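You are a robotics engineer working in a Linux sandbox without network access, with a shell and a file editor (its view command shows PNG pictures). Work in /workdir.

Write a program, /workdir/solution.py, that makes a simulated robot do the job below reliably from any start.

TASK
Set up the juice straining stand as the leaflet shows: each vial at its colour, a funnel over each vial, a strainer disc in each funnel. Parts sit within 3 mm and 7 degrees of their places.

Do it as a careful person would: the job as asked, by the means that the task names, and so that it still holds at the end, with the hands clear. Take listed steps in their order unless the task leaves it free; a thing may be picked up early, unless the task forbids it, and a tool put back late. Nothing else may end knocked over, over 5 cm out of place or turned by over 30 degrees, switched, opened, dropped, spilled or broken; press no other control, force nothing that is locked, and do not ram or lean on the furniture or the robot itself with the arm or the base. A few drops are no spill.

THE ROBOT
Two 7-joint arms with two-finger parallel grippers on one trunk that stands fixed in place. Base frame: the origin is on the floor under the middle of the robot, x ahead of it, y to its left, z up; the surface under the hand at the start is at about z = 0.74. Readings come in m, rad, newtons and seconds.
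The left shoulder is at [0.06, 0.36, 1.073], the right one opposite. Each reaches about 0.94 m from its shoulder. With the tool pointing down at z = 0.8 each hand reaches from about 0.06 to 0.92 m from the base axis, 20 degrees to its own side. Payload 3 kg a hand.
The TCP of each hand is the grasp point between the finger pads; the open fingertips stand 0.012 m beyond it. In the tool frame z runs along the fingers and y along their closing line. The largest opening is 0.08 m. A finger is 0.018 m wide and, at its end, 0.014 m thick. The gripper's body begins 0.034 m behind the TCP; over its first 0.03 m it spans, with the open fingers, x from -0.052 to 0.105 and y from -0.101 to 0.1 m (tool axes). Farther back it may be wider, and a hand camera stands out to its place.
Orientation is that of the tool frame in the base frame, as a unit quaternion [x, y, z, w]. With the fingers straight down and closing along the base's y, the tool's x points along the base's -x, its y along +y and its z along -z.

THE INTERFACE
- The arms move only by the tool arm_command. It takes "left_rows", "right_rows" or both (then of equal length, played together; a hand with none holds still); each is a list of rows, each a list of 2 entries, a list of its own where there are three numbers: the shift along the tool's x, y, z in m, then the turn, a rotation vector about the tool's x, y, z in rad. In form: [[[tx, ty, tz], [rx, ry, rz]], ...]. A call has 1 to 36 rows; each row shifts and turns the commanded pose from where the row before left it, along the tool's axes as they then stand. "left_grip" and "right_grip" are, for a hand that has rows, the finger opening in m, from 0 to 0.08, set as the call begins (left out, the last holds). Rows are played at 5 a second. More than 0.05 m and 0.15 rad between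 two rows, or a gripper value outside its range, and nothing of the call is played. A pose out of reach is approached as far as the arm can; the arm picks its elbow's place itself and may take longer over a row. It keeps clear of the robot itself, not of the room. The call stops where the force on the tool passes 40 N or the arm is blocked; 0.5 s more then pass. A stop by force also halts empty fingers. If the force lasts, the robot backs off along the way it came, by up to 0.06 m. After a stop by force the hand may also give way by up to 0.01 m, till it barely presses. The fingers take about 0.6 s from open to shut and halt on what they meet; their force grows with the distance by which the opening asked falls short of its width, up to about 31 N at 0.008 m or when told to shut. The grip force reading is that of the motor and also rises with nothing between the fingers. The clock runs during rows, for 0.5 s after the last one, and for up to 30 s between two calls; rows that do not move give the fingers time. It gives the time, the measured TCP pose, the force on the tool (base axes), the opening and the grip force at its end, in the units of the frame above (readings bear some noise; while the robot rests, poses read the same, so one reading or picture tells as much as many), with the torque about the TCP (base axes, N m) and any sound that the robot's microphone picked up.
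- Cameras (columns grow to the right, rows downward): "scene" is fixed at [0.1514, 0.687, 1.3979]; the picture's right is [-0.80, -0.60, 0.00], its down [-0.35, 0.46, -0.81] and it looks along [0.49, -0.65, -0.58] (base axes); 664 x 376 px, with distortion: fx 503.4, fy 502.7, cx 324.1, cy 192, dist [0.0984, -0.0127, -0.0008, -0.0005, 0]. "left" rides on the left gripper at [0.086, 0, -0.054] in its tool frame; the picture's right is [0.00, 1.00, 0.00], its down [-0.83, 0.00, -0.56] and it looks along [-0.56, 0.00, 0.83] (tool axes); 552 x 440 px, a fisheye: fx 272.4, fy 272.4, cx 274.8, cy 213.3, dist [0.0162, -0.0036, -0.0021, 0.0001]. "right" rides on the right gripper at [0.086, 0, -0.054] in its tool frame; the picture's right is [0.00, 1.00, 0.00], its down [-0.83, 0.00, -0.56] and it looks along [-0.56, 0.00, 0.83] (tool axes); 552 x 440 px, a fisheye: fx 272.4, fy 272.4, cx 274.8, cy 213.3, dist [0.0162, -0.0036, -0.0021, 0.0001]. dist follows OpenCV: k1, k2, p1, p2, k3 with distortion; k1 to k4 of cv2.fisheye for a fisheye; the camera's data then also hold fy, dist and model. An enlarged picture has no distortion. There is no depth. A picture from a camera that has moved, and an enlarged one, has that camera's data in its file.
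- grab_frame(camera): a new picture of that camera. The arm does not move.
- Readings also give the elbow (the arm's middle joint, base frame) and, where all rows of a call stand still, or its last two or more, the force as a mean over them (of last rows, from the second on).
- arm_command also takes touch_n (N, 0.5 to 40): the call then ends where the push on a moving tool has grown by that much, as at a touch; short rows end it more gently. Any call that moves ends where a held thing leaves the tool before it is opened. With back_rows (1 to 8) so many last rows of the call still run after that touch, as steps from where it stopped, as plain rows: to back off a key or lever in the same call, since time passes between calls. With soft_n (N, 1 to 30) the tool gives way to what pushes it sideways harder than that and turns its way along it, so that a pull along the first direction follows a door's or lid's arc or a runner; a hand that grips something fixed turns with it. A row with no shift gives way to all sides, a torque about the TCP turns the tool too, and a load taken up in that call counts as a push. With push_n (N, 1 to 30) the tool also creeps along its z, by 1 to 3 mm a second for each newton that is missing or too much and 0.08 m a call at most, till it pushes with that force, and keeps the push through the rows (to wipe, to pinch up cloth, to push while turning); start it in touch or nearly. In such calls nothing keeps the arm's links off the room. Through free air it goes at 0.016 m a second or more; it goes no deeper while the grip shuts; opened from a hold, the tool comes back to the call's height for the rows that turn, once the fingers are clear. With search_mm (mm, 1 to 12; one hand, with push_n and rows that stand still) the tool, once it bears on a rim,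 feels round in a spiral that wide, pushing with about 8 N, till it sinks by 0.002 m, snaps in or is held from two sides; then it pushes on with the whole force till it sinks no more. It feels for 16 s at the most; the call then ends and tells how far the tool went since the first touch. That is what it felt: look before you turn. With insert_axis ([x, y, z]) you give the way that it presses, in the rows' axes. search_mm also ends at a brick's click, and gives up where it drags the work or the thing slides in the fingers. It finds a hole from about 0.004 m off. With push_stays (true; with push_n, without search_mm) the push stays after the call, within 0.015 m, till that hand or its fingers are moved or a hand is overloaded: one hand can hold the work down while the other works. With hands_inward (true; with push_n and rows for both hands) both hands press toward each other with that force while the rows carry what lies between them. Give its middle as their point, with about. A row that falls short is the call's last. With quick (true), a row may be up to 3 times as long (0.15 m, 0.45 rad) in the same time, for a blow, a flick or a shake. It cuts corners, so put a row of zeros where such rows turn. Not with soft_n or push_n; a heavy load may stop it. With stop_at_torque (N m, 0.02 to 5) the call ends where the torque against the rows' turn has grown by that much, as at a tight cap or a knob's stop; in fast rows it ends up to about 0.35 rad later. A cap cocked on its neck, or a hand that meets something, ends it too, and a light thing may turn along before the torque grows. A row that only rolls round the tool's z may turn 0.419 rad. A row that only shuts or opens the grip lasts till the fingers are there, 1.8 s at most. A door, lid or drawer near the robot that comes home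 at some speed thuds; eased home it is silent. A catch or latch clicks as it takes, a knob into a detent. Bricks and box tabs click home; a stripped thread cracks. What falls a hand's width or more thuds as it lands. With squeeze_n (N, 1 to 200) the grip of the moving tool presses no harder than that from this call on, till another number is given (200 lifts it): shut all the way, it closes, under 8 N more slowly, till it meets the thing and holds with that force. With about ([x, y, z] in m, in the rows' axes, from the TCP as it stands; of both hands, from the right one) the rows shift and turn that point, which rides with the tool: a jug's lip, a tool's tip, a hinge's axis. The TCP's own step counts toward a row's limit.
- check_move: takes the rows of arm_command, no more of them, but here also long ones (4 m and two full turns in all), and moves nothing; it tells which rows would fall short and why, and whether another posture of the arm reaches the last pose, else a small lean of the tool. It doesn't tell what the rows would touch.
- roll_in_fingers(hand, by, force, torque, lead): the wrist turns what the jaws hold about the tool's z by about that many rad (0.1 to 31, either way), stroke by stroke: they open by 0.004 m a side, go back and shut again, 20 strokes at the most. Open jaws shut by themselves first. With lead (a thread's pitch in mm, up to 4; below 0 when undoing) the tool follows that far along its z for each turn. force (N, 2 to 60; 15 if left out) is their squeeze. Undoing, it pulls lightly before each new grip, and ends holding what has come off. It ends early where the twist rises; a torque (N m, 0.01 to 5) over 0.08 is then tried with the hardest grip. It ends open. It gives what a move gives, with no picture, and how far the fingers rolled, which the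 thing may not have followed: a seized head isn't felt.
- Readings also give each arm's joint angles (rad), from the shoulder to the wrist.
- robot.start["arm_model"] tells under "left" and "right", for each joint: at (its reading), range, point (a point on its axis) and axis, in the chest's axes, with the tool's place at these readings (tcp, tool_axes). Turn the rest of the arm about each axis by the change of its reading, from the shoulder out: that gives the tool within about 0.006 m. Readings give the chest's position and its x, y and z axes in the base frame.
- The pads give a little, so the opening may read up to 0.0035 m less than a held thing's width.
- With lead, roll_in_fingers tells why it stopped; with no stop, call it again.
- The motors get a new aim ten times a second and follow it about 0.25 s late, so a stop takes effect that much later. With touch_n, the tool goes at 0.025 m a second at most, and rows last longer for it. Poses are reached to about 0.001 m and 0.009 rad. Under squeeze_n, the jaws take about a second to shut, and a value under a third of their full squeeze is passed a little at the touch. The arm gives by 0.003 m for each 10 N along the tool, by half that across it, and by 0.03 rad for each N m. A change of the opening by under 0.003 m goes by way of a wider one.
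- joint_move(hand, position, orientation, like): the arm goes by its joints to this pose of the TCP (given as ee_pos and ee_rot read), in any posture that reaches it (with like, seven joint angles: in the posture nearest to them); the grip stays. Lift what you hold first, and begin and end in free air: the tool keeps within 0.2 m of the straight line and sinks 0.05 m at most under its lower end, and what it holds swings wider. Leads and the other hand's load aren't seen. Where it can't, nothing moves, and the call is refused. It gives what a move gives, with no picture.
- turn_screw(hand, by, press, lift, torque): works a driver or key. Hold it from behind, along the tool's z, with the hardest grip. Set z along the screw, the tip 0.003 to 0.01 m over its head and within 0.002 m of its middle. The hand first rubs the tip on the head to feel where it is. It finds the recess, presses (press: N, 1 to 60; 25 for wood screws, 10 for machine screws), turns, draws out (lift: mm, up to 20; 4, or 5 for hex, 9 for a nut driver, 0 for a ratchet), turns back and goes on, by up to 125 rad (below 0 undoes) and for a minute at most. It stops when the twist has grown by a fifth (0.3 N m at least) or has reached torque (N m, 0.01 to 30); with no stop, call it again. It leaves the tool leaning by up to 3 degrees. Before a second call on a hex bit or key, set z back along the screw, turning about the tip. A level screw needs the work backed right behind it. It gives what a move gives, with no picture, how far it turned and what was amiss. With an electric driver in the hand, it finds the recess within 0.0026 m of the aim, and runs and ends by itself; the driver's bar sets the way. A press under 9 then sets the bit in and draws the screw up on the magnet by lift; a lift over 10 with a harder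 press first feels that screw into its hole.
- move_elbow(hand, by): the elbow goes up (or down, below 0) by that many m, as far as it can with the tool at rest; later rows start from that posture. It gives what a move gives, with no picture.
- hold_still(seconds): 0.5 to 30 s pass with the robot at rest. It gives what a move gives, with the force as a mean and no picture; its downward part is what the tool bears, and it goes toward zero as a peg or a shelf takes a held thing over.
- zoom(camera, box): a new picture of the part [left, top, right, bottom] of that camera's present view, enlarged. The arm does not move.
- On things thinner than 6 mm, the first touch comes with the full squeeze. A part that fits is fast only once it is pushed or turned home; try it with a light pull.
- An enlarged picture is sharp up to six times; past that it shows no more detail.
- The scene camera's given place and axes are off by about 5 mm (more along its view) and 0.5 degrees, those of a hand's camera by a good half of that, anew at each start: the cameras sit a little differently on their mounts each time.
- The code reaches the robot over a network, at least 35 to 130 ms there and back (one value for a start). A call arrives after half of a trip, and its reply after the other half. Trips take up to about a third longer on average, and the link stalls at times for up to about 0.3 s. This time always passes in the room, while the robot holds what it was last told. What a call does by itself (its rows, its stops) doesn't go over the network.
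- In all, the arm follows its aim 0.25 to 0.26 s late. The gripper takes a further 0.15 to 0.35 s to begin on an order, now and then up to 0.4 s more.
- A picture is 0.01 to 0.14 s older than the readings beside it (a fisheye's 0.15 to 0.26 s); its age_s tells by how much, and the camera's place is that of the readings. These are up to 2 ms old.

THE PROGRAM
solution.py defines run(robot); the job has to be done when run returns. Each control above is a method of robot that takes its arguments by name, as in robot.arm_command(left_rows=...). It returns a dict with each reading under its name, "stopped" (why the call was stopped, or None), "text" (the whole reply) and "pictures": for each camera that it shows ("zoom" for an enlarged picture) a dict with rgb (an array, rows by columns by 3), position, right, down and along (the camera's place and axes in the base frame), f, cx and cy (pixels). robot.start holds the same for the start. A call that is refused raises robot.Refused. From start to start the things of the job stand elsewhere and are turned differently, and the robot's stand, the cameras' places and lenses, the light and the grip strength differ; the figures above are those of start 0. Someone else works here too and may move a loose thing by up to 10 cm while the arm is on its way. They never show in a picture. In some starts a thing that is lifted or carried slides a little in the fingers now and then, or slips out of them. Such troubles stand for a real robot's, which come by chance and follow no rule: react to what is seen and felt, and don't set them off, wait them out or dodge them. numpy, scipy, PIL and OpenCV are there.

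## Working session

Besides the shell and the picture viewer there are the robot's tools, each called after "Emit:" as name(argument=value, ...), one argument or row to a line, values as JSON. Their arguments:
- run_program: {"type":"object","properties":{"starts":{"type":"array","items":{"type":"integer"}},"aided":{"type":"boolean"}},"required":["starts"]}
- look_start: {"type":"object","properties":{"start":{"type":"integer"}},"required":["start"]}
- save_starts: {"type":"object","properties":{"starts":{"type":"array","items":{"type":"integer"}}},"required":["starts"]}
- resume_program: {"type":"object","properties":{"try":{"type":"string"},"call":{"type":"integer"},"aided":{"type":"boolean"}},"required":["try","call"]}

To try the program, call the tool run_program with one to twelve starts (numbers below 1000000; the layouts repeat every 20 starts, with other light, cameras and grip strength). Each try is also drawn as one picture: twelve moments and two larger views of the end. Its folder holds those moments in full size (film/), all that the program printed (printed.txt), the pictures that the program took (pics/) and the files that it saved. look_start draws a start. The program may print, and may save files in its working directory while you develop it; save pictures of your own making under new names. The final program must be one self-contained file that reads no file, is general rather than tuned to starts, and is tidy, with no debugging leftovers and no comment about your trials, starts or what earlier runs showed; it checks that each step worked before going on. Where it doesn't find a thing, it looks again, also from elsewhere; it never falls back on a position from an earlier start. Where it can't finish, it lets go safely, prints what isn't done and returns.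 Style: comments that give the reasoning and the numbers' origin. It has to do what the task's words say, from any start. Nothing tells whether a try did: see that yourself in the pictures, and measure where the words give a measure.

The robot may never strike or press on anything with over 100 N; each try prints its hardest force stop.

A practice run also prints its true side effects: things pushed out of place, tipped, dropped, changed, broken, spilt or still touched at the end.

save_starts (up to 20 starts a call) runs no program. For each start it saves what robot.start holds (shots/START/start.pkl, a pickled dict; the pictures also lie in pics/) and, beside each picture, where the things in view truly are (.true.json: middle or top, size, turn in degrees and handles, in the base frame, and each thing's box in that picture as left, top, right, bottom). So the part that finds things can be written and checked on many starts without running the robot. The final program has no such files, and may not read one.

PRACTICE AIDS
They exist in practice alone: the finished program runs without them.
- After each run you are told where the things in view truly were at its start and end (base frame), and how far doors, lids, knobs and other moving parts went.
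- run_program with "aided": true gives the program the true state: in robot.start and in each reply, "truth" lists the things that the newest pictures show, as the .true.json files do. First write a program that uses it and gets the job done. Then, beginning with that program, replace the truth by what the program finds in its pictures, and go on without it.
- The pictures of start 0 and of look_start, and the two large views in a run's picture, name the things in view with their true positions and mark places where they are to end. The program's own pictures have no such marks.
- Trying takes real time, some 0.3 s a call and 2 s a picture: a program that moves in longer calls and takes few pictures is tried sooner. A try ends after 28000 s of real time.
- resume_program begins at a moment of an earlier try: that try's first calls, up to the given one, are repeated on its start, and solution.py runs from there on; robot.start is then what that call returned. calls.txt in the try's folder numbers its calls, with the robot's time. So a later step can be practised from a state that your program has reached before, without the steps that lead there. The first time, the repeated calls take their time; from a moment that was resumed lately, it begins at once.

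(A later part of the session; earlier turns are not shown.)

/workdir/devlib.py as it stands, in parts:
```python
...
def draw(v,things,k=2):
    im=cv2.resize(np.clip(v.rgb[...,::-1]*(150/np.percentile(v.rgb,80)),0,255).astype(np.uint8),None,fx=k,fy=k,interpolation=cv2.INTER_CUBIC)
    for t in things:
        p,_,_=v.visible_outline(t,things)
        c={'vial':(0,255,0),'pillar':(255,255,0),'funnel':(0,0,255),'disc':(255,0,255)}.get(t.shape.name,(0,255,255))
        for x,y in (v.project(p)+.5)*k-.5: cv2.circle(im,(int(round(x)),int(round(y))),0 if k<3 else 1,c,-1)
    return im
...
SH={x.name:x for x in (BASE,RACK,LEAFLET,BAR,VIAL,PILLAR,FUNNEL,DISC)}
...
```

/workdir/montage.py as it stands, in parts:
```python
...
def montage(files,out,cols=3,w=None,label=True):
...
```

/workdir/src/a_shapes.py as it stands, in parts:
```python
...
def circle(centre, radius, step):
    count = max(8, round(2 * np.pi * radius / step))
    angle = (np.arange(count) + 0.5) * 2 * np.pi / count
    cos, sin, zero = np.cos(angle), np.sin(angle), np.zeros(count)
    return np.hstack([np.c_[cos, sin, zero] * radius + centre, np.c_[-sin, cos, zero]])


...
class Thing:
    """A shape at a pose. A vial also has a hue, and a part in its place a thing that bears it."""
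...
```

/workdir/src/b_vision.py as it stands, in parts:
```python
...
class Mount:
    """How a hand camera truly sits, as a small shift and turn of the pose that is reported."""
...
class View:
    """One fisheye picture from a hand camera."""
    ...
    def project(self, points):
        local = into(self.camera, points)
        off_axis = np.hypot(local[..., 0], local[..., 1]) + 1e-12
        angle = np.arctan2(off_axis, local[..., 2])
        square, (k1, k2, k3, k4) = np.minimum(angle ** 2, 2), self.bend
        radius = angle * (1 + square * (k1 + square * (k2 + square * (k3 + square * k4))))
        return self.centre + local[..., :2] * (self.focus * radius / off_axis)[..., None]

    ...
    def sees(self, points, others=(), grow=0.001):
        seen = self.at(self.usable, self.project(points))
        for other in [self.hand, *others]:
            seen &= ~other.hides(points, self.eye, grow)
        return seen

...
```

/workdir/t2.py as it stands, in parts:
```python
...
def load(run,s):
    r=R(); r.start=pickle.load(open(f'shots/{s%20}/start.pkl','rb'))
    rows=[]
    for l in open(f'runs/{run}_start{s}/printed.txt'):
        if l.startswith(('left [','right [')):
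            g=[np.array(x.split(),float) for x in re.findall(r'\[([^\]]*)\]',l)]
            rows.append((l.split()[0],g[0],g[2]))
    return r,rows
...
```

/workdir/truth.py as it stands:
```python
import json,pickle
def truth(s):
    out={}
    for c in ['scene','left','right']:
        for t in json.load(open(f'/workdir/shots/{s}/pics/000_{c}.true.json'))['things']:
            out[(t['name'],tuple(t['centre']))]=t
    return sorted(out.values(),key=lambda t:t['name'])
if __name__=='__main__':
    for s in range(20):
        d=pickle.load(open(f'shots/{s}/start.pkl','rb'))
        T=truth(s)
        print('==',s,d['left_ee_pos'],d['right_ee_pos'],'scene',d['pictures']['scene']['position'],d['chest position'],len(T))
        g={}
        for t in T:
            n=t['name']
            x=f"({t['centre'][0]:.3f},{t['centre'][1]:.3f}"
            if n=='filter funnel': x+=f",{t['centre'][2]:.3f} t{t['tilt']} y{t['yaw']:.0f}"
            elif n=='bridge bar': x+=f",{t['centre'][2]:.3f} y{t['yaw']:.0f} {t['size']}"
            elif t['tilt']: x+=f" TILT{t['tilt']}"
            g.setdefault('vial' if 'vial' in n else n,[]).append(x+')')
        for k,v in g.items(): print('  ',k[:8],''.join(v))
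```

```bash
cd /workdir; cat src/f_job.py
```

```text
# ---------------------------------------------------------------------------------------------
# The job

# The first views, as x and y from the base's middle, yaw and tilt; y and yaw are mirrored for
# the right hand. At 0.21 m over the table the hand passes over all parts, and this close to
# the base it stays in front of the leaflet.
SURVEY = ((0, 0.16, -70, 10), (-0.06, 0.04, 0, 20), (-0.06, 0.36, 0, 25), (0.04, 0.38, 0, 0),
          (0.03, 0.25, 70, 10))
LOOKOUT = TABLE + 0.21


class Job:
    def __init__(self, robot):
        self.robot, self.bench = robot, Bench()
        self.arms = [Arm(robot, 'left'), Arm(robot, 'right')]
        self.arm = None  # the arm at work; the other one rests
        self.hold = None  # how it holds a part, while it does
        self.scene = None  # where the last part was handled

    # Getting about with an empty hand

    def travel(self, target):
        """Goes there over everything that may stand on the table; False if there is no way."""
        arm, room = self.arm, Room(self.bench, self.bench.things)
        routed = room.route(arm, arm.joints, arm.tool, target, hand_solid(OPEN), floor=TABLE + 0.15)
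        if routed and arm.can_follow(routed[0]):
            arm.follow(routed[0])
            return True
        return False

    def park(self):
        arm = self.arm
        if arm:
            rest = arm.rest(self.bench.wall)
            # Near the shoulder or at full stretch the hand cannot rise straight up to its rest.
            if not self.travel(rest) and not (self.travel(shifted(rest, -0.24 * UP))
                                              and self.travel(rest)):
                raise Trouble(f'the {arm.name} arm finds no way to its rest')
            self.tidy_posture()
        self.arm = None

    def use(self, arm):
        if arm is not self.arm:
            self.park()
            self.arm = arm

    def tidy_posture(self):
        arm = self.arm
        if arm and arm.better_posture() is not None:
            if arm.tool[2, 3] > LOOKOUT or self.travel(pose(arm.tool[:3, :3],
                                                            (*arm.tool[:2, 3], LOOKOUT + 0.01))):
                if (joints := arm.better_posture()) is not None:
                    arm.take_posture(joints)

    # Looking

    def survey(self):
        """Finds the base, then sets the cameras right on it, then finds all else."""
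        bench = self.bench
        views = [View(self.robot.start['pictures'][arm.name], arm.mount, arm.width)
                 for arm in self.arms]
        bench.base = self.find_base(views)
        x, y, _ = bench.base.middle
        left, right = self.arms
        right.follow(glide(right.tool, right.rest(bench.wall), 0.04), OPEN)
        for arm in (left, right):
            self.use(arm)
            for dx, dy, yaw, tilt in SURVEY:
                target = pose(tool_turn(arm.side * yaw, tilt),
                              (max(x + dx, 0.4), y + arm.side * dy, LOOKOUT))
                arm.follow(glide(arm.tool, target, 0.04), OPEN)
                views.append(arm.look())
            fit([bench.base], [STANDING], [view for view in views if view.mount is arm.mount],
                reaches=(8, 6, 4, 3, 2, 2), mount=arm.mount)
        bench.read_labels(views)
        bench.find_fixtures(views)
        bench.find_parts(views, *bench.area)
        DBG('survey', self, views)

    def find_base(self, views):
        """Looks for the base in these views, and then from further places high above the table."""
        places = [(arm, x) for x in (0.45, 0.65) for arm in self.arms]
        while True:
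            base, score = find_plate(BASE, TABLE + BASE.thickness, views, (0.25, -0.4), (0.95, 0.4),
                                     np.arange(-44, 45, 2), [])
            if score > 0.42:
                return base
            if not places:
                raise Trouble('the base is not to be seen')
            arm, x = places.pop(0)
            arm.follow(glide(arm.tool, pose(tool_turn(0, 15), (x, 0.2 * arm.side, 1.06)), 0.04))
            views.append(arm.look())

    def look_around(self, spot, count):
        """Up to so many views of this spot of the table, from different sides."""
        views = []
        arms = sorted(self.arms, key=lambda arm: -arm.side * (spot[1] - self.bench.base.middle[1])
                      - 0.1 * (arm is self.arm))
        for arm, yaw, tilt in product(arms, (0, -85, -170, 70), (15,)):
            rotation = tool_turn(arm.side * yaw, tilt)
            sight = rotation @ CAMERA[:3, 2]
            for height in (0.26, 0.33):
                eye = np.r_[spot[:2], TABLE] + sight * height / sight[2]
                target = pose(rotation, eye - rotation @ CAMERA[:3, 3])
                if len(views) < count and np.isfinite(strain(arm, target)):
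                    self.use(arm)
                    if self.travel(target):
                        views.append(arm.look())
                        break
        return views

    def take_stock(self):
        """Looks where the last part was handled and, while parts are lacking, ever more widely."""
        bench, views = self.bench, []
        low, high = bench.area
        x, y, _ = bench.base.middle
        tour = [(x + dx, y + dy) for dy in (-0.38, 0, 0.38) for dx in (-0.08, 0.16)]
        spot = tour[2] if self.scene is None else self.scene[:2]
        tour.sort(key=lambda place: np.linalg.norm(np.subtract(place, spot)))
        for places, count in (([spot], 3), (tour[:2], 2), (tour[2:], 2)):
            for place in places:
                views += self.look_around(place, count)
            if bench.refit(bench.base, views) is False:
                base, score = find_plate(BASE, TABLE + BASE.thickness, views, low, high,
                                         np.arange(-44, 45, 2), [])
                if score > FOUND:
                    bench.shift(bench.base, base.at)
            bench.review(views, 0.4)
            bench.find_parts(views, low, high)
            DBG('stock', self, views)
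            if not bench.lacking():
                return

    # Handling one part

    def choose(self, tasks):
        """The best plan that the robot agrees to, or None."""
        self.tidy_posture()
        for _, plan in zip(range(12), plans(self.bench, self.arms, tasks)):
            self.use(plan.arm)
            if plan.arm.can_follow(plan.path):
                return plan
            DBG('refused', plan)
        return None

    def pick(self, plan):
        arm, bench, hold, part = plan.arm, self.bench, plan.hold, plan.hold.part
        self.scene, planned = part.middle, Thing(part.shape, part.at)
        arm.follow(plan.approach, hold.opening)
        gone = bench.review([arm.look()], 0.3)
        if gone or np.linalg.norm(part.middle - planned.middle) > 0.006:
            self.scene = gone[0].middle if gone else self.scene
            raise Trouble(f'the {(gone or [part])[0].shape.name} is not where it was')
        target = part.at @ np.linalg.inv(planned.at) @ plan.pick
        arm.follow(glide(arm.tool, shifted(target, 0.035 * UP)))
        arm.feel(target, 0.005, 6)
        DBG('at pick', arm, target)
        if not arm.is_at(target, 0.005, 0.05):
            raise Trouble(f'the fingers met something on their way down to the {part.shape.name}')
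        bench.forget(part)
        arm.grip(0)
        # The pads centre the part between them; along them it stays where it stood.
        offset = into(arm.tool, target[:3, 3]) * [1, 0, 1]
        hold.local = hold.local @ pose(position=-offset)
        self.hold = hold
        self.check_grip()
        if plan.draw.any():
            arm.follow(glide(arm.tool, shifted(arm.tool, plan.draw), 0.004))

    def holding(self):
        """The pads give by up to 3.5 mm, so the opening reads that much less than the part."""
        return self.hold is not None and -0.0045 < self.arm.width - self.hold.width < 0.003

    def check_grip(self):
        if not self.holding():
            raise Trouble(f'the fingers do not hold the {self.hold.part.shape.name}')

    def carry(self, seat):
        arm, hold, room = self.arm, self.hold, Room(self.bench, self.bench.things)
        path = hold.carry(room, arm, arm.joints, arm.tool, seat, hold.deliveries(room, seat))
        if not path:
            raise Trouble(f'there is no free way for the {hold.part.shape.name}')
        try:
            arm.follow(path)
        finally:
            self.scene = arm.tool[:3, 3]
        self.check_grip()

    def measure_held(self, view):
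        """Where the part is in the fingers. It may have slid along the pads or swung between them."""
        hold, axes = self.hold, view.tool[:3, :3]
        play = freedom((0.004, 0.0004, 0.006), (0.015, 0.2, 0.015), axes)
        tried = []
        for slides, swings in ((((0, 0), (0, 0.008), (0, -0.008), (0, 0.016)), (0, -9, 9)),
                               (product((-0.007, 0, 0.007), (-0.008, 0, 0.008, 0.016, 0.024)),
                                range(-36, 37, 9))):
            for (across, along), swing in product(slides, swings):
                rotation = turn([0, np.radians(swing), 0])
                slip = pose(rotation, (across, 0, along) + PAD_MIDDLE * (UP - rotation[:, 2]))
                guess = Thing(hold.part.shape, view.tool @ slip @ np.linalg.inv(hold.local))
                fit([guess], [play], [view], reaches=(12, 8, 5, 3, 2, 2))
                tried.append((match(guess, [view])[0], guess))
            score, best = max(tried, key=lambda pair: pair[0])
            if score > 0.55:
                break
        DBG('held', self, view, best, score, tried)
        if score < 0.3:
            raise Trouble(f'the {hold.part.shape.name} is not to be seen in the fingers')
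        hold.part.at, hold.local = best.at, np.linalg.inv(best.at) @ view.tool

    def aim(self, seat):
        """Looks at the held part and its seat in one picture, so that the camera's errors cancel.

        Returns the tool pose, in the terms of the arm's readings, that puts the part in the seat.
        """
        arm, part, bench = self.arm, self.hold.part, self.bench
        view = arm.look()
        self.measure_held(view)
        if bench.refit(seat.bearer, [view], [part]) is False:
            self.scene = seat.at[:3, 3]
            raise Trouble(f'the {seat.bearer.shape.name} is not where it was')
        if part.shape is BAR:
            goal = min(spins(BAR, seat.at), key=lambda at: angle_between(at, part.at))
        else:
            goal = pose(turn(turn_between(part.axis, UP)) @ part.at[:3, :3], seat.at[:3, 3])
        return goal @ np.linalg.inv(part.at) @ arm.tool

    def insert(self, seat, target):
        """Lowers the part by touch. True if it comes to rest at the seat's depth, within 2 mm."""
        arm = self.arm
        above = shifted(target, (seat.depth + 0.004) * UP)
        arm.feel(above, 0.004, 4)
        if not arm.is_at(above, 0.004, 0.05):
            return False
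        arm.settle(above)
        DBG('above', arm, above)
        # The arm stops 0.25 s late; rows of 1.5 mm keep that to 2 mm, or some 6 N.
        reply = arm.feel(shifted(target, -0.004 * UP), 0.0015, 3)
        DBG('felt', arm, target, reply)
        self.check_grip()
        if arm.tool[2, 3] - target[2, 3] > 0.002 and seat.depth and seat.shape is not BAR:
            reply = arm.command([STILL] * 5, push_n=6, search_mm=3,
                                insert_axis=(-arm.tool[2, :3]).tolist())
            DBG('searched', arm, target, reply)
            self.check_grip()
        return abs(arm.tool[2, 3] - target[2, 3]) < 0.002 and arm.is_at(target, 0.006, 0.1)

    def place(self, seat):
        arm, hold, bench = self.arm, self.hold, self.bench
        self.carry(seat)
        for _ in range(5):
            target = self.aim(seat)
            hover = shifted(target, (seat.depth + ROOMY + 0.004) * UP)
            roomy = Room(bench, bench.things).gap(hand_solid(hold.opening), target) > TIGHT / 2
            if not roomy or not arm.is_at(hover, 0.02, 0.1):  # the part has slipped by much
                self.carry(seat)
            elif self.insert(seat, target):
                break
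            else:
                arm.follow(glide(arm.tool, shifted(arm.tool, (hover - arm.tool)[2, 3] * UP), 0.008))
        else:
            raise Trouble(f'the {hold.part.shape.name} does not go into its place')
        part = hold.part
        part.at = target @ np.linalg.inv(hold.local)
        part.at = pose(turn(turn_between(part.axis, UP)) @ part.at[:3, :3], seat.at[:3, 3])
        bench.parts.append(part)
        self.let_go()
        view = arm.look()
        bench.refit(seat.bearer, [view])
        if bench.refit(part, [view]) is False:
            bench.forget(part)
        elif seat.holds(part):
            DBG('placed', self, part, seat, view)
            bench.note_seat(part)
            return
        raise Trouble(f'the {part.shape.name} did not stay in its place')

    def let_go(self):
        """Opens the fingers a little and draws the hand straight up."""
        arm = self.arm
        if self.hold:
            arm.grip(min(OPEN, max(arm.width, self.hold.width) + 2 * FINGER_GAP))
        self.hold = None
        arm.follow(glide(arm.tool, shifted(arm.tool, 0.045 * UP), 0.012))

    def move(self, tasks):
        """Carries out one of the tasks. False if there is no plan for any."""
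        plan = self.choose(tasks) if tasks else None
        if plan:
            DBG('plan', self, plan)
            self.pick(plan)
            self.place(plan.seat)
        return plan is not None

    # The order of work

    def clear_the_way(self, step):
        """Moves aside a part of a later step that the stand would hem in; False if there is none."""
        bench = self.bench
        for shape in STEPS[STEPS.index(step) + 1:]:
            for part in bench.loose(shape):
                if bench.base.distance(part.cloud).min() < 0.11 and not part.vetted:
                    part.vetted, later = True, bench.as_built_up_to(part)
                    plan = next(plans(later, self.arms, [(part, later.seats(shape)[0])], 30), None)
                    if (not plan or plan.gap < 0.006) and self.move(
                            [(part, seat) for seat in bench.spare_seats(part)]):
                        return True
        return False

    def advance(self, step):
        """Puts one part of this step in its place, or moves one to where that will be possible."""
        bench = self.bench
        loose, seats = bench.loose(step), bench.free(bench.seats(step))
        if step in (FUNNEL, DISC):
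            seats = seats[:1]  # from left to right, so the right hand has room beside each
        lying = [part for part in loose if part.lean > LYING]
        # Lying parts need a slanted hand at the stand, so they go first, while there is room.
        for parts in (lying, loose):
            if self.move([(part, seat) for part, seat in product(parts, seats)
                          if bench.suits(part, seat)]):
                return
        if not any(self.move([(part, seat) for seat in bench.spare_seats(part)]) for part in loose):
            raise Trouble(f'there is no way to get a {step.name} to its place')

    def recover(self):
        """Sets down what the hand still holds, frees the hand and finds out how things stand."""
        if self.arm:
            self.arm.read(self.robot.hold_still(seconds=1))  # what fell comes to rest meanwhile
            if self.holding():
                self.set_down()
            else:
                self.let_go()
        self.take_stock()

    def set_down(self):
        arm, hold, room = self.arm, self.hold, Room(self.bench, self.bench.things)
        hold.part.at = arm.tool @ np.linalg.inv(hold.local)
        for seat in self.bench.spare_seats(hold.part):
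            if hold.carry(room, arm, arm.joints, arm.tool, seat, hold.deliveries(room, seat)):
                self.place(seat)
                return
        self.put_down_here()

    def put_down_here(self):
        arm = self.arm
        arm.feel(pose(arm.tool[:3, :3], (*arm.tool[:2, 3], TABLE + 0.012)), 0.003, 3)
        self.let_go()

    def undone(self):
        return [shape for shape in STEPS if len(self.bench.placed(shape)) < NEEDED[shape]]

    def work(self):
        self.survey()
        troubled = bool(self.bench.lacking())
        for _ in range(70):  # 18 parts, and ample room for second tries
            try:
                if troubled:
                    self.recover()
                troubled = False
                if not self.undone():
                    return
                step = self.undone()[0]
                if not self.bench.loose(step):
                    print(f'A {step.name} is not to be found.')
                    return
                if not self.clear_the_way(step):
                    self.advance(step)
            except (Trouble, self.robot.Refused) as trouble:
                print(f'Trying again: {trouble}.')
                troubled = True
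                DBG('trouble', self, trouble)


def run(robot):
    job = Job(robot)
    try:
        job.work()
        if job.holding():
            job.put_down_here()
        job.park()
    except (Trouble, robot.Refused) as trouble:
        print(f'Stopped: {trouble}.')
    for shape in job.undone():
        print(f'Not done: {NEEDED[shape] - len(job.bench.placed(shape))} x {shape.name}.')
    if not job.undone():
        print('The stand is set up.')
    DBG('end', job)
```

```bash
cd /workdir; ls runs/011_start25 runs/011_start25/film; grep -v '^ *[0-9.]* refit' runs/011_start25/printed.txt | cut -c1-230 | head -130
```

```text
runs/011_start25:
calls.txt
film
film.png
log.pkl
pics
printed.txt
solution.py

runs/011_start25/film:
00_0s.png
01_24s.png
02_68s.png
03_96s.png
04_123s.png
05_157s.png
06_189s.png
07_242s.png
08_290s.png
09_371s.png
10_458s.png
11_549s.png
  37.7 survey views [0, 1, 2, 3, 4, 5, 6, 7, 8, 9, 10, 11] base [0.5584 0.0503 0.761 ] lack [] rack True leaflet True
       bar [0.4213 0.0844 0.752 ] lean 0 sc 0.77 
       vial [0.639  0.2497 0.771 ] lean 0 sc 0.76 
       vial [0.6707 0.412  0.771 ] lean 0 sc 0.74 
       vial [0.499  0.3592 0.771 ] lean 0 sc 0.68 
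       vial [0.5742 0.2784 0.771 ] lean 0 sc 0.67 
       vial [0.7062 0.2438 0.771 ] lean 0 sc 0.66 
       disc [ 0.4805 -0.2268  0.7625] lean 0 sc 0.82 
       disc [ 0.5004 -0.3011  0.7625] lean 0 sc 0.82 
       disc [ 0.4551 -0.1337  0.7625] lean 0 sc 0.76 
       disc [ 0.4086 -0.2796  0.7625] lean 0 sc 0.74 
       disc [ 0.3985 -0.2014  0.7625] lean 0 sc 0.73 
       funnel [ 0.5594 -0.2699  0.778 ] lean 0 sc 0.85 
       funnel [ 0.5591 -0.2138  0.778 ] lean 0 sc 0.85 
       funnel [ 0.6125 -0.3841  0.768 ] lean 0 sc 0.83 
       funnel [ 0.7083 -0.1595  0.768 ] lean 0 sc 0.72 
       funnel [ 0.7473 -0.2314  0.768 ] lean 0 sc 0.69 
       pillar [0.4591 0.305  0.786 ] lean 0 sc 0.71 
       pillar [0.3893 0.3425 0.786 ] lean 0 sc 0.70 
  73.4 plan vial [0.671 0.412 0.771] lean 0 left cost 0.4 gap 12 0/0>-0/0 to [0.559 0.162 0.748] draw (0.0 0.0 0.0) q [ 0.26 -0.39 -0.33  2.12 -0.12  1.39 -0.03]
  83.4 at pick (0.2 -0.4 -0.1) 3 mrad F [0.2, 0.4, -0.3] w 0.0401 
  89.4 held vial view 13 sc 0.74 of 12 slip (-0.4 0.5 -0.2) [-0.1 -0.6  0.1] w 0.0275
  92.7 above (0.1 0.0 -0.3) 5 mrad F [-0.6, 0.3, 0.5] w 0.0275 
  96.0 felt (0.1 0.0 0.6) 5 mrad F [0.3, 0.4, 0.1] w 0.0275 stopped in row 13 (left hand): the force
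  98.9 placed vial (-0.8 -0.4 -0.0) view 14 base [0.5585 0.0499 0.761 ]
  98.9 plan vial [0.574 0.278 0.771] lean 0 left cost 0.1 gap 12 15/-0>15/0 to [ 0.559 -0.006  0.748] draw (0.0 0.0 0.0) q [ 0.6   0.36 -0.21  2.26  0.14  0.55  0.28]
 107.3 at pick (0.1 0.3 -0.4) 5 mrad F [0.2, 0.1, -0.3] w 0.0401 
 113.9 held vial view 16 sc 0.74 of 12 slip (-1.1 0.5 -0.3) [-0.2 -0.4  0. ] w 0.027
 119.5 above (0.3 -0.1 -0.1) 8 mrad F [-0.5, 1.0, 0.7] w 0.027 
 122.6 felt (0.1 0.6 0.6) 3 mrad F [-0.2, 0.4, 0.2] w 0.027 stopped in row 13 (left hand): the force
 125.8 placed vial (-0.6 0.5 -0.0) view 17 base [0.5584 0.0502 0.761 ]
 125.8 plan vial [0.639 0.248 0.771] lean 0 left cost 0.3 gap 12 45/-0>45/0 to [0.558 0.106 0.748] draw (0.0 0.0 0.0) q [ 0.78  0.53 -0.15  1.96  0.13  0.67  0.8 ]
 136.0 at pick (1.4 0.2 -0.6) 6 mrad F [-0.2, -0.1, -0.5] w 0.0399 
 141.5 held vial view 19 sc 0.79 of 12 slip (0.1 0.5 -0.5) [-0.1 -1.  -0. ] w 0.0274
 144.6 above (0.0 -0.2 0.1) 5 mrad F [0.3, -0.5, 0.0] w 0.0274 
 148.0 felt (0.2 -0.4 0.8) 5 mrad F [0.0, -0.5, -0.5] w 0.0274 stopped in row 14 (left hand): the force
 150.9 placed vial (0.2 -0.4 0.0) view 20 base [0.5581 0.0499 0.761 ]
 150.9 plan vial [0.706 0.245 0.771] lean 0 left cost 0.2 gap 12 30/0>45/0 to [ 0.558 -0.062  0.748] draw (0.0 0.0 0.0) q [ 0.72  0.4  -0.25  2.18  0.22  0.58  1.09]
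 159.8 at pick (-0.2 -0.3 -0.3) 3 mrad F [-0.5, -0.4, -1.0] w 0.0405 
Trying again: the left hand did not arrive: stopped in row 10 (left hand): the held thing left the tool; the commanded pose is now the measured one.
 163.8 trouble the left hand did not arrive: stopped in row 10 (left hand): the held thing left the tool; the commanded pose is now the measured one
 180.0 stock views [22, 23, 24] base [0.5582 0.0499 0.761 ] lack [] rack True leaflet True
       bar [0.4207 0.0845 0.752 ] lean 0 sc 0.77 
       vial [0.4984 0.3599 0.771 ] lean 0 sc 0.68 
       disc [ 0.4805 -0.2268  0.7625] lean 0 sc 0.82 
       disc [ 0.5004 -0.3011  0.7625] lean 0 sc 0.82 
       disc [ 0.4551 -0.1337  0.7625] lean 0 sc 0.76 
       disc [ 0.4086 -0.2796  0.7625] lean 0 sc 0.74 
       disc [ 0.3985 -0.2014  0.7625] lean 0 sc 0.73 
       funnel [ 0.5594 -0.2699  0.778 ] lean 0 sc 0.85 
       funnel [ 0.5591 -0.2138  0.778 ] lean 0 sc 0.85 
       funnel [ 0.6125 -0.3841  0.768 ] lean 0 sc 0.83 
       funnel [ 0.7083 -0.1595  0.768 ] lean 0 sc 0.72 
       funnel [ 0.7473 -0.2314  0.768 ] lean 0 sc 0.69 
       pillar [0.4585 0.3053 0.786 ] lean 0 sc 0.71 
       pillar [0.3893 0.3425 0.786 ] lean 0 sc 0.70 
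       vial [0.5574 0.1615 0.779 ] lean 0 sc 0.74 placed
       vial [ 0.5576 -0.0056  0.779 ] lean 0 sc 0.67 placed
       vial [0.5584 0.1055 0.779 ] lean 0 sc 0.76 placed
       vial [0.678  0.2978 0.7528] lean 90 sc 0.78 
 180.0 plan vial [0.678 0.298 0.753] lean 90 left cost 3.4 gap 9 116/45>-180/-45 to [ 0.558 -0.062  0.748] draw (0.0 0.0 2.0) q [ 0.07  0.43  0.25  1.96 -0.42  0.57 -2.35]
 203.6 at pick (0.9 0.4 3.7) 5 mrad F [0.5, -0.6, 0.1] w 0.0402 
 221.7 held vial view 26 sc 0.77 of 12 slip (4.9 0.4 -3.7) [-0. -3.  0.] w 0.0273
 224.9 above (-0.0 -0.3 0.0) 7 mrad F [-0.2, 0.2, 0.0] w 0.0273 
 228.5 felt (-0.0 0.6 0.5) 2 mrad F [-1.2, 0.5, 0.7] w 0.0273 stopped in row 15 (left hand): the force
 231.4 placed vial (-1.3 0.2 0.0) view 27 base [0.5587 0.0495 0.761 ]
 231.4 plan vial [0.498 0.36  0.771] lean 0 left cost 0.5 gap 12 -165/0>-135/-0 to [0.559 0.05  0.748] draw (0.0 0.0 0.0) q [ 0.28  1.1   0.53  1.04 -0.02  1.67 -2.44]
 242.3 at pick (1.0 0.4 -0.2) 4 mrad F [-1.0, -0.1, -0.1] w 0.0402 
 249.1 held vial view 29 sc 0.63 of 12 slip (0.9 0.5 -0.6) [ 0.  -0.7 -0. ] w 0.0274
 254.8 above (-0.3 -0.9 0.8) 7 mrad F [-0.6, -0.4, 1.1] w 0.0274 
 257.9 felt (0.2 -0.6 0.8) 6 mrad F [-0.2, 0.5, 0.0] w 0.0274 stopped in row 13 (left hand): the force
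 261.1 placed vial (0.8 -0.6 0.0) view 30 base [0.5587 0.05   0.761 ]
 261.1 plan pillar [0.459 0.305 0.786] lean 0 left cost 0.3 gap 12 -90/-0>-90/-0 to [ 0.559 -0.108  0.748] draw (0.0 0.0 0.0) q [ 0.13  0.5   0.43  2.07 -0.36  0.64 -1.56]
 272.9 at pick (-0.6 0.2 1.4) 3 mrad F [0.1, 1.0, 0.5] w 0.0343 
 280.6 held pillar view 32 sc 0.62 of 12 slip (0.6 0.5 -0.9) [-0.4 -1.1  0. ] w 0.0213
 286.4 above (0.0 -0.4 0.7) 5 mrad F [0.8, 0.5, -0.8] w 0.0213 
 289.8 felt (-0.4 0.1 0.7) 5 mrad F [-0.3, -1.2, 0.2] w 0.0213 stopped in row 14 (left hand): the force
 293.1 placed pillar (-0.3 0.4 0.0) view 33 base [0.5591 0.0499 0.761 ]
 293.1 plan pillar [0.389 0.342 0.786] lean 0 left cost 0.7 gap 12 -45/10>-60/10 to [0.559 0.208 0.748] draw (0.0 0.0 0.0) q [ 0.42  0.71  0.4   1.64 -0.35  0.88 -0.61]
 304.1 at pick (0.2 -1.4 -0.8) 5 mrad F [0.1, -0.6, -0.2] w 0.0344 
Trying again: the fingers do not hold the pillar.
 309.2 trouble the fingers do not hold the pillar
 325.8 stock views [35, 36, 37] base [0.5585 0.0497 0.761 ] lack ['pillar'] rack True leaflet True
       bar [0.4213 0.0843 0.752 ] lean 0 sc 0.77 
       disc [ 0.4805 -0.2268  0.7625] lean 0 sc 0.82 
       disc [ 0.5004 -0.3011  0.7625] lean 0 sc 0.82 
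       disc [ 0.4551 -0.1337  0.7625] lean 0 sc 0.76 
       disc [ 0.4086 -0.2796  0.7625] lean 0 sc 0.74 
       disc [ 0.3985 -0.2014  0.7625] lean 0 sc 0.73 
       funnel [ 0.5594 -0.2699  0.778 ] lean 0 sc 0.85 
       funnel [ 0.5591 -0.2138  0.778 ] lean 0 sc 0.85 
       funnel [ 0.6125 -0.3841  0.768 ] lean 0 sc 0.83 
       funnel [ 0.7083 -0.1595  0.768 ] lean 0 sc 0.72 
       funnel [ 0.7473 -0.2314  0.768 ] lean 0 sc 0.69 
       vial [0.5577 0.1614 0.779 ] lean 0 sc 0.74 placed
       vial [ 0.5579 -0.0057  0.779 ] lean 0 sc 0.67 placed
       vial [0.5587 0.1053 0.779 ] lean 0 sc 0.76 placed
       vial [ 0.5573 -0.0621  0.779 ] lean 0 sc 0.78 placed
       vial [0.5593 0.0492 0.779 ] lean 0 sc 0.68 placed
       pillar [ 0.5584 -0.1079  0.794 ] lean 0 sc 0.71 placed
 356.5 stock views [35, 36, 37, 38, 39, 40, 41] base [0.5586 0.0498 0.761 ] lack ['pillar'] rack True leaflet True
       bar [0.4214 0.0844 0.752 ] lean 0 sc 0.77 
       disc [ 0.4806 -0.2283  0.7625] lean 0 sc 0.82 
       disc [ 0.5004 -0.3011  0.7625] lean 0 sc 0.82 
       disc [ 0.4554 -0.1348  0.7625] lean 0 sc 0.76 
       disc [ 0.4086 -0.2796  0.7625] lean 0 sc 0.74 
       disc [ 0.3988 -0.2025  0.7625] lean 0 sc 0.73 
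       funnel [ 0.5594 -0.2699  0.778 ] lean 0 sc 0.85 
       funnel [ 0.561  -0.2166  0.778 ] lean 0 sc 0.85 
       funnel [ 0.6125 -0.3841  0.768 ] lean 0 sc 0.83 
       funnel [ 0.7086 -0.1613  0.768 ] lean 0 sc 0.72 
       funnel [ 0.7476 -0.2338  0.768 ] lean 0 sc 0.69 
       vial [0.5578 0.1614 0.779 ] lean 0 sc 0.74 placed
       vial [ 0.558  -0.0057  0.779 ] lean 0 sc 0.67 placed
       vial [0.5588 0.1054 0.779 ] lean 0 sc 0.76 placed
       vial [ 0.5574 -0.062   0.779 ] lean 0 sc 0.78 placed
       vial [0.5594 0.0492 0.779 ] lean 0 sc 0.68 placed
       pillar [ 0.5584 -0.1078  0.794 ] lean 0 sc 0.71 placed
 412.6 stock views [35, 36, 37, 38, 39, 40, 41, 42, 43, 44, 45, 46, 47, 48, 49] base [0.5586 0.0498 0.761 ] lack [] rack True leaflet True
       bar [0.4214 0.0844 0.752 ] lean 0 sc 0.77 
       disc [ 0.4808 -0.2271  0.7625] lean 0 sc 0.82 
       disc [ 0.5007 -0.3009  0.7625] lean 0 sc 0.82 
       disc [ 0.4554 -0.1337  0.7625] lean 0 sc 0.76 
       disc [ 0.4091 -0.279   0.7625] lean 0 sc 0.74 
       disc [ 0.3988 -0.2006  0.7625] lean 0 sc 0.73 
       funnel [ 0.5594 -0.2697  0.778 ] lean 0 sc 0.85 
       funnel [ 0.5609 -0.2161  0.778 ] lean 0 sc 0.85 
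       funnel [ 0.6124 -0.3837  0.768 ] lean 0 sc 0.83 
       funnel [ 0.7084 -0.1603  0.768 ] lean 0 sc 0.72 
       funnel [ 0.747  -0.2313  0.768 ] lean 0 sc 0.69 
```

```bash
cd /workdir; cat devlib.py montage.py | head -90; ls -la --time-style=full-iso runs/011_start24 | head -20
```

```text
import pickle,glob,time,sys
from solution import *
from truth import truth
from montage import montage
np.set_printoptions(precision=3,suppress=True,linewidth=200)
def survey_log(s):
    f=sorted(glob.glob(f'/workdir/runs/0[01][0-9]_start{s}/log.pkl'))[-1]
    log=pickle.load(open(f,'rb')); m={'left':Mount(),'right':Mount()}
    return [View(p,m[h],0.08) for h,p in log],m
def draw(v,things,k=2):
    im=cv2.resize(np.clip(v.rgb[...,::-1]*(150/np.percentile(v.rgb,80)),0,255).astype(np.uint8),None,fx=k,fy=k,interpolation=cv2.INTER_CUBIC)
    for t in things:
        p,_,_=v.visible_outline(t,things)
        c={'vial':(0,255,0),'pillar':(255,255,0),'funnel':(0,0,255),'disc':(255,0,255)}.get(t.shape.name,(0,255,255))
        for x,y in (v.project(p)+.5)*k-.5: cv2.circle(im,(int(round(x)),int(round(y))),0 if k<3 else 1,c,-1)
    return im
NAME={'pillar':'pillar','bridge bar':'bar','filter funnel':'funnel','strainer disc':'disc'}
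def true_things(s):
    return [(NAME.get(t['name'],'vial'),np.array(t['centre']),t) for t in truth(s%20)]
SH={x.name:x for x in (BASE,RACK,LEAFLET,BAR,VIAL,PILLAR,FUNNEL,DISC)}
def load_bench(s):
    L,hues,m=pickle.load(open(f'/tmp/bench{s%20}.pkl','rb')); B=Bench(); B.label_hues=hues
    for n,at,hue in L:
        t=Thing(SH[n],at); t.hue=hue
        if n in('base','rack','leaflet'): setattr(B,n,t)
        else: B.parts.append(t)
    return B,m
def crop(v,things,P,half=.05,size=240):
    c=v.project(np.array(P,float)); h=int(v.focus*half/np.linalg.norm(P-v.eye)); k=max(1,round(size/2/h))
    im=draw(v,things,k); im=cv2.copyMakeBorder(im,h*k,h*k,h*k,h*k,0); x,y=(np.clip(c,0,[551,439])*k).astype(int)
    return cv2.resize(im[y:y+2*h*k,x:x+2*h*k],(size,size),interpolation=cv2.INTER_AREA)
import sys,cv2,numpy as np
def montage(files,out,cols=3,w=None,label=True):
    ims=[cv2.imread(f) if isinstance(f,str) else f for f in files]
    if w: ims=[cv2.resize(i,(w,int(i.shape[0]*w/i.shape[1])),interpolation=cv2.INTER_AREA if w<i.shape[1] else cv2.INTER_CUBIC) for i in ims]
    H=max(i.shape[0] for i in ims);W=max(i.shape[1] for i in ims)
    rows=(len(ims)+cols-1)//cols
    o=np.zeros((rows*H,cols*W,3),np.uint8)
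    for k,i in enumerate(ims):
        y,x=k//cols*H,k%cols*W
        o[y:y+i.shape[0],x:x+i.shape[1]]=i
        if label: cv2.putText(o,files[k].split('/')[-1][:-4] if isinstance(files[k],str) else str(k),(x+3,y+14),0,0.5,(0,255,255),1)
    cv2.imwrite(out,o)
if __name__=='__main__':
    montage(sys.argv[4:],sys.argv[1],int(sys.argv[2]),int(sys.argv[3]) or None)
total 53528
drwxr-xr-x  4 agent agent     4096 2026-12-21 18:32:22.774362812 +0000 .
drwxr-xr-x 28 agent agent     4096 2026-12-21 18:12:11.617012086 +0000 ..
-rw-r--r--  1 agent agent     8009 1970-01-01 00:00:00.000000000 +0000 calls.txt
drwxr-xr-x  2 agent agent     4096 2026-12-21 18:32:22.694362809 +0000 film
-rw-r--r--  1 agent agent  1229872 1970-01-01 00:00:00.000000000 +0000 film.png
-rw-r--r--  1 agent agent 53440990 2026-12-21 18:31:52.074361754 +0000 log.pkl
drwxr-xr-x  2 agent agent     4096 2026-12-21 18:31:45.387893263 +0000 pics
-rw-r--r--  1 agent agent    22760 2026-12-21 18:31:52.002361751 +0000 printed.txt
-rw-r--r--  1 agent agent    81829 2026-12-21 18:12:11.625510397 +0000 solution.py
```

```bash
cd /workdir; grep -n "" runs/011_start25/calls.txt | sed -n 105,150p; grep -A12 '293.1 plan' runs/011_start25/printed.txt | cut -c1-200; ls runs/011_start25/pics | head -80 | tr '\n' ' '
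```

```text
105:105 231.4 s grab_frame
106:106 233.4 s check_move
107:107 238.6 s arm_command
108:108 238.6 s grab_frame
109:109 240.0 s arm_command
110:110 242.3 s arm_command
111:111 243.5 s arm_command
112:112 249.1 s arm_command
113:113 249.1 s grab_frame
114:114 251.3 s arm_command
115:115 252.4 s arm_command
116:116 253.6 s arm_command
117:117 254.8 s arm_command
118:118 257.9 s arm_command
119:119 259.4 s arm_command
120:120 261.1 s arm_command
121:121 261.2 s grab_frame
122:122 265.2 s check_move
123:123 269.3 s arm_command
124:124 269.4 s grab_frame
125:125 270.7 s arm_command
126:126 272.9 s arm_command
127:127 274.2 s arm_command
128:128 280.6 s arm_command
129:129 280.7 s grab_frame
130:130 282.9 s arm_command
131:131 284.1 s arm_command
132:132 285.2 s arm_command
133:133 286.4 s arm_command
134:134 289.8 s arm_command
135:135 291.3 s arm_command
136:136 293.1 s arm_command
137:137 293.1 s grab_frame
138:138 294.7 s check_move
139:139 300.4 s arm_command
140:140 300.5 s grab_frame
141:141 301.8 s arm_command
142:142 304.1 s arm_command
143:143 305.3 s arm_command
144:144 309.2 s arm_command
145:145 310.7 s hold_still
146:146 311.9 s arm_command
147:147 313.6 s arm_command
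148:148 313.7 s check_move
149:149 317.5 s arm_command
150:150 317.5 s grab_frame
 293.1 plan pillar [0.389 0.342 0.786] lean 0 left cost 0.7 gap 12 -45/10>-60/10 to [0.559 0.208 0.748] draw (0.0 0.0 0.0) q [ 0.42  0.71  0.4   1.64 -0.35  0.88 -0.61]
 300.4 refit pillar [0.389 0.342 0.786] (0.3 0.1 -0.0) sc 0.67 sh 1.00 [34]  d 0.16
 304.1 at pick (0.2 -1.4 -0.8) 5 mrad F [0.1, -0.6, -0.2] w 0.0344 
Trying again: the fingers do not hold the pillar.
 309.2 trouble the fingers do not hold the pillar
 325.8 refit base [0.559 0.05  0.761] (-0.5 -0.1 -0.0) sc 0.80 sh 0.70 [35, 37, 36]  d 0.30
 325.8 refit bar [0.421 0.084 0.752] (0.6 -0.2 -0.0) sc 0.85 sh 1.00 [35, 36]  d 0.28
 325.8 stock views [35, 36, 37] base [0.5585 0.0497 0.761 ] lack ['pillar'] rack True leaflet True
       bar [0.4213 0.0843 0.752 ] lean 0 sc 0.77 
       disc [ 0.4805 -0.2268  0.7625] lean 0 sc 0.82 
       disc [ 0.5004 -0.3011  0.7625] lean 0 sc 0.82 
       disc [ 0.4551 -0.1337  0.7625] lean 0 sc 0.76 
       disc [ 0.4086 -0.2796  0.7625] lean 0 sc 0.74 
000_left.json 000_left.png 000_right.json 000_right.png 000_scene.json 000_scene.png 004_left.json 004_left.png 006_left.json 006_left.png 009_left.json 009_left.png 011_left.json 011_left.png 013_left.json 013_left.png 019_right.json 019_right.png 022_right.json 022_right.png 024_right.json 024_right.png 026_right.json 026_right.png 029_right.json 029_right.png 037_left.json 037_left.png 043_left.json 043_left.png 050_left.json 050_left.png 054_left.json 054_left.png 060_left.json 060_left.png 069_left.json 069_left.png 073_left.json 073_left.png 079_left.json 079_left.png 086_left.json 086_left.png 089_left.json 089_left.png 101_left.json 101_left.png 105_left.json 105_left.png 108_left.json 108_left.png 114_left.json 114_left.png 122_left.json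 122_left.png 129_left.json 129_left.png 132_left.json 132_left.png 138_left.json 138_left.png 147_left.json 147_left.png 150_left.json 150_left.png 156_left.json 156_left.png 165_left.json 165_left.png 168_left.json 168_left.png 179_left.json 179_left.png 183_left.json 183_left.png 186_left.json 186_left.png 190_left.json 190_left.png 
```

View /workdir/runs/011_start25/film.png

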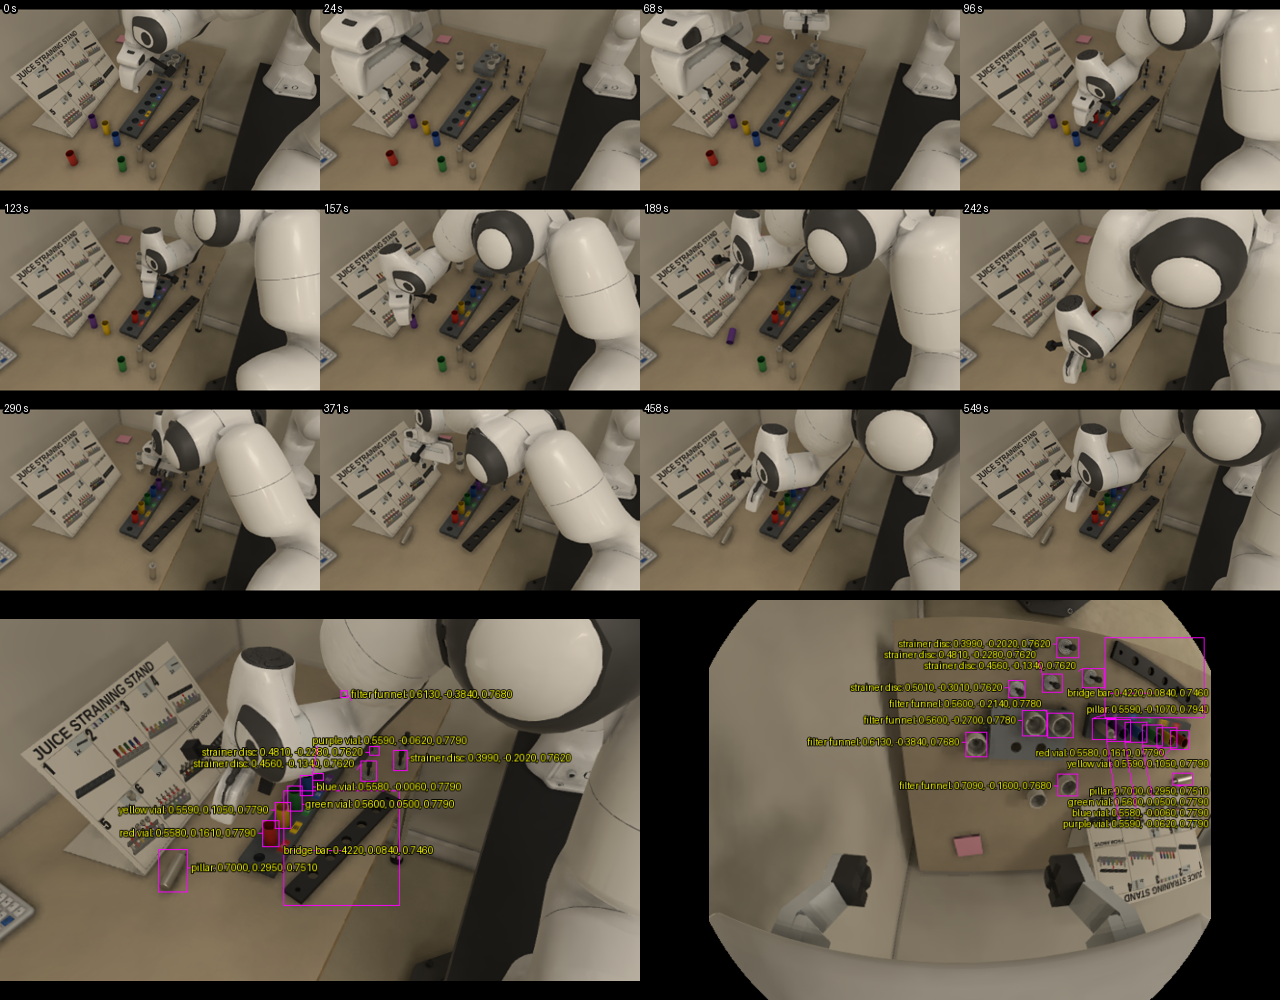

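```bash
cd /workdir; cat >> devlib.py <<'EOF'
def run_log(d):
    """views of a full run (new format), with the entries"""
    log=pickle.load(open(f'/workdir/runs/{d}/log.pkl','rb')); V=[]
    for i,e in enumerate(log):
        m=Mount(); m.error=e['mount']
        v=View(e['pic'],m,e['opening']); v.n=i; v.e=e; V.append(v)
    return V
def things_of(e):
    T=[]
    for n,at,hue,placed in e['things']:
        t=Thing(SH[n],at); t.hue=hue; t.placed=placed; T.append(t)
    return T
EOF
sed -i "s#runs/0\[01\]\[0-9\]_start{s}/log.pkl'))\[-1\]#runs/*_start{s}/log.pkl'),key=lambda f:(os.path.getsize(f)>2e7,f))[0]#; s/^import pickle,glob,time,sys/import pickle,glob,time,sys,os/" devlib.py
cat > t11.py <<'EOF'
from devlib import *
V=run_log('011_start25')
P=np.array([.70,.295,.751])
ims=[]
for v in V[35:50]:
    im=draw(v,things_of(v.e),1); c=v.project(P); cv2.circle(im,tuple(int(x) for x in c),22,(0,0,255),1); ims.append(im)
    print(v.n,v.eye,np.linalg.norm(v.eye-P).round(2),v.sees(P[None],things_of(v.e)))
montage(ims[:12],'view/a.png',4,400)
EOF
export OMP_NUM_THREADS=1 OPENBLAS_NUM_THREADS=1; python t11.py; grep -n 'lean 9\|lean 8' runs/011_start25/printed.txt | head
```

```text
35 [0.47  0.206 1.002] 0.35 [False]
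36 [0.55  0.292 1.002] 0.29 [ True]
37 [0.646 0.222 1.002] 0.27 [ True]
38 [0.39  0.047 1.002] 0.47 [ True]
39 [0.469 0.138 1.002] 0.38 [ True]
40 [0.63  0.049 1.001] 0.36 [ True]
41 [0.711 0.138 1.001] 0.3 [False]
42 [0.387 0.431 0.999] 0.42 [False]
43 [0.472 0.517 1.003] 0.41 [ True]
44 [0.629 0.429 1.001] 0.29 [ True]
45 [0.71  0.52  1.002] 0.34 [ True]
46 [ 0.389 -0.329  1.001] 0.74 [False]
47 [ 0.471 -0.419  1.001] 0.79 [False]
48 [ 0.629 -0.328  1.001] 0.68 [False]
49 [ 0.71  -0.419  1.001] 0.76 [False]
84:       vial [0.678  0.2978 0.7528] lean 90 sc 0.78 
85: 180.0 plan vial [0.678 0.298 0.753] lean 90 left cost 3.4 gap 9 116/45>-180/-45 to [ 0.558 -0.062  0.748] draw (0.0 0.0 2.0) q [ 0.07  0.43  0.25  1.96 -0.42  0.57 -2.35]
198:       pillar [0.8874 0.5408 0.7506] lean 84 sc 0.53 
221:       pillar [0.8874 0.5408 0.7506] lean 84 sc 0.53 
244:       pillar [0.8874 0.5408 0.7506] lean 84 sc 0.53 
267:       pillar [0.8874 0.5408 0.7506] lean 84 sc 0.53 
290:       pillar [0.8874 0.5408 0.7506] lean 84 sc 0.53 
313:       pillar [0.8874 0.5408 0.7506] lean 84 sc 0.53 
```

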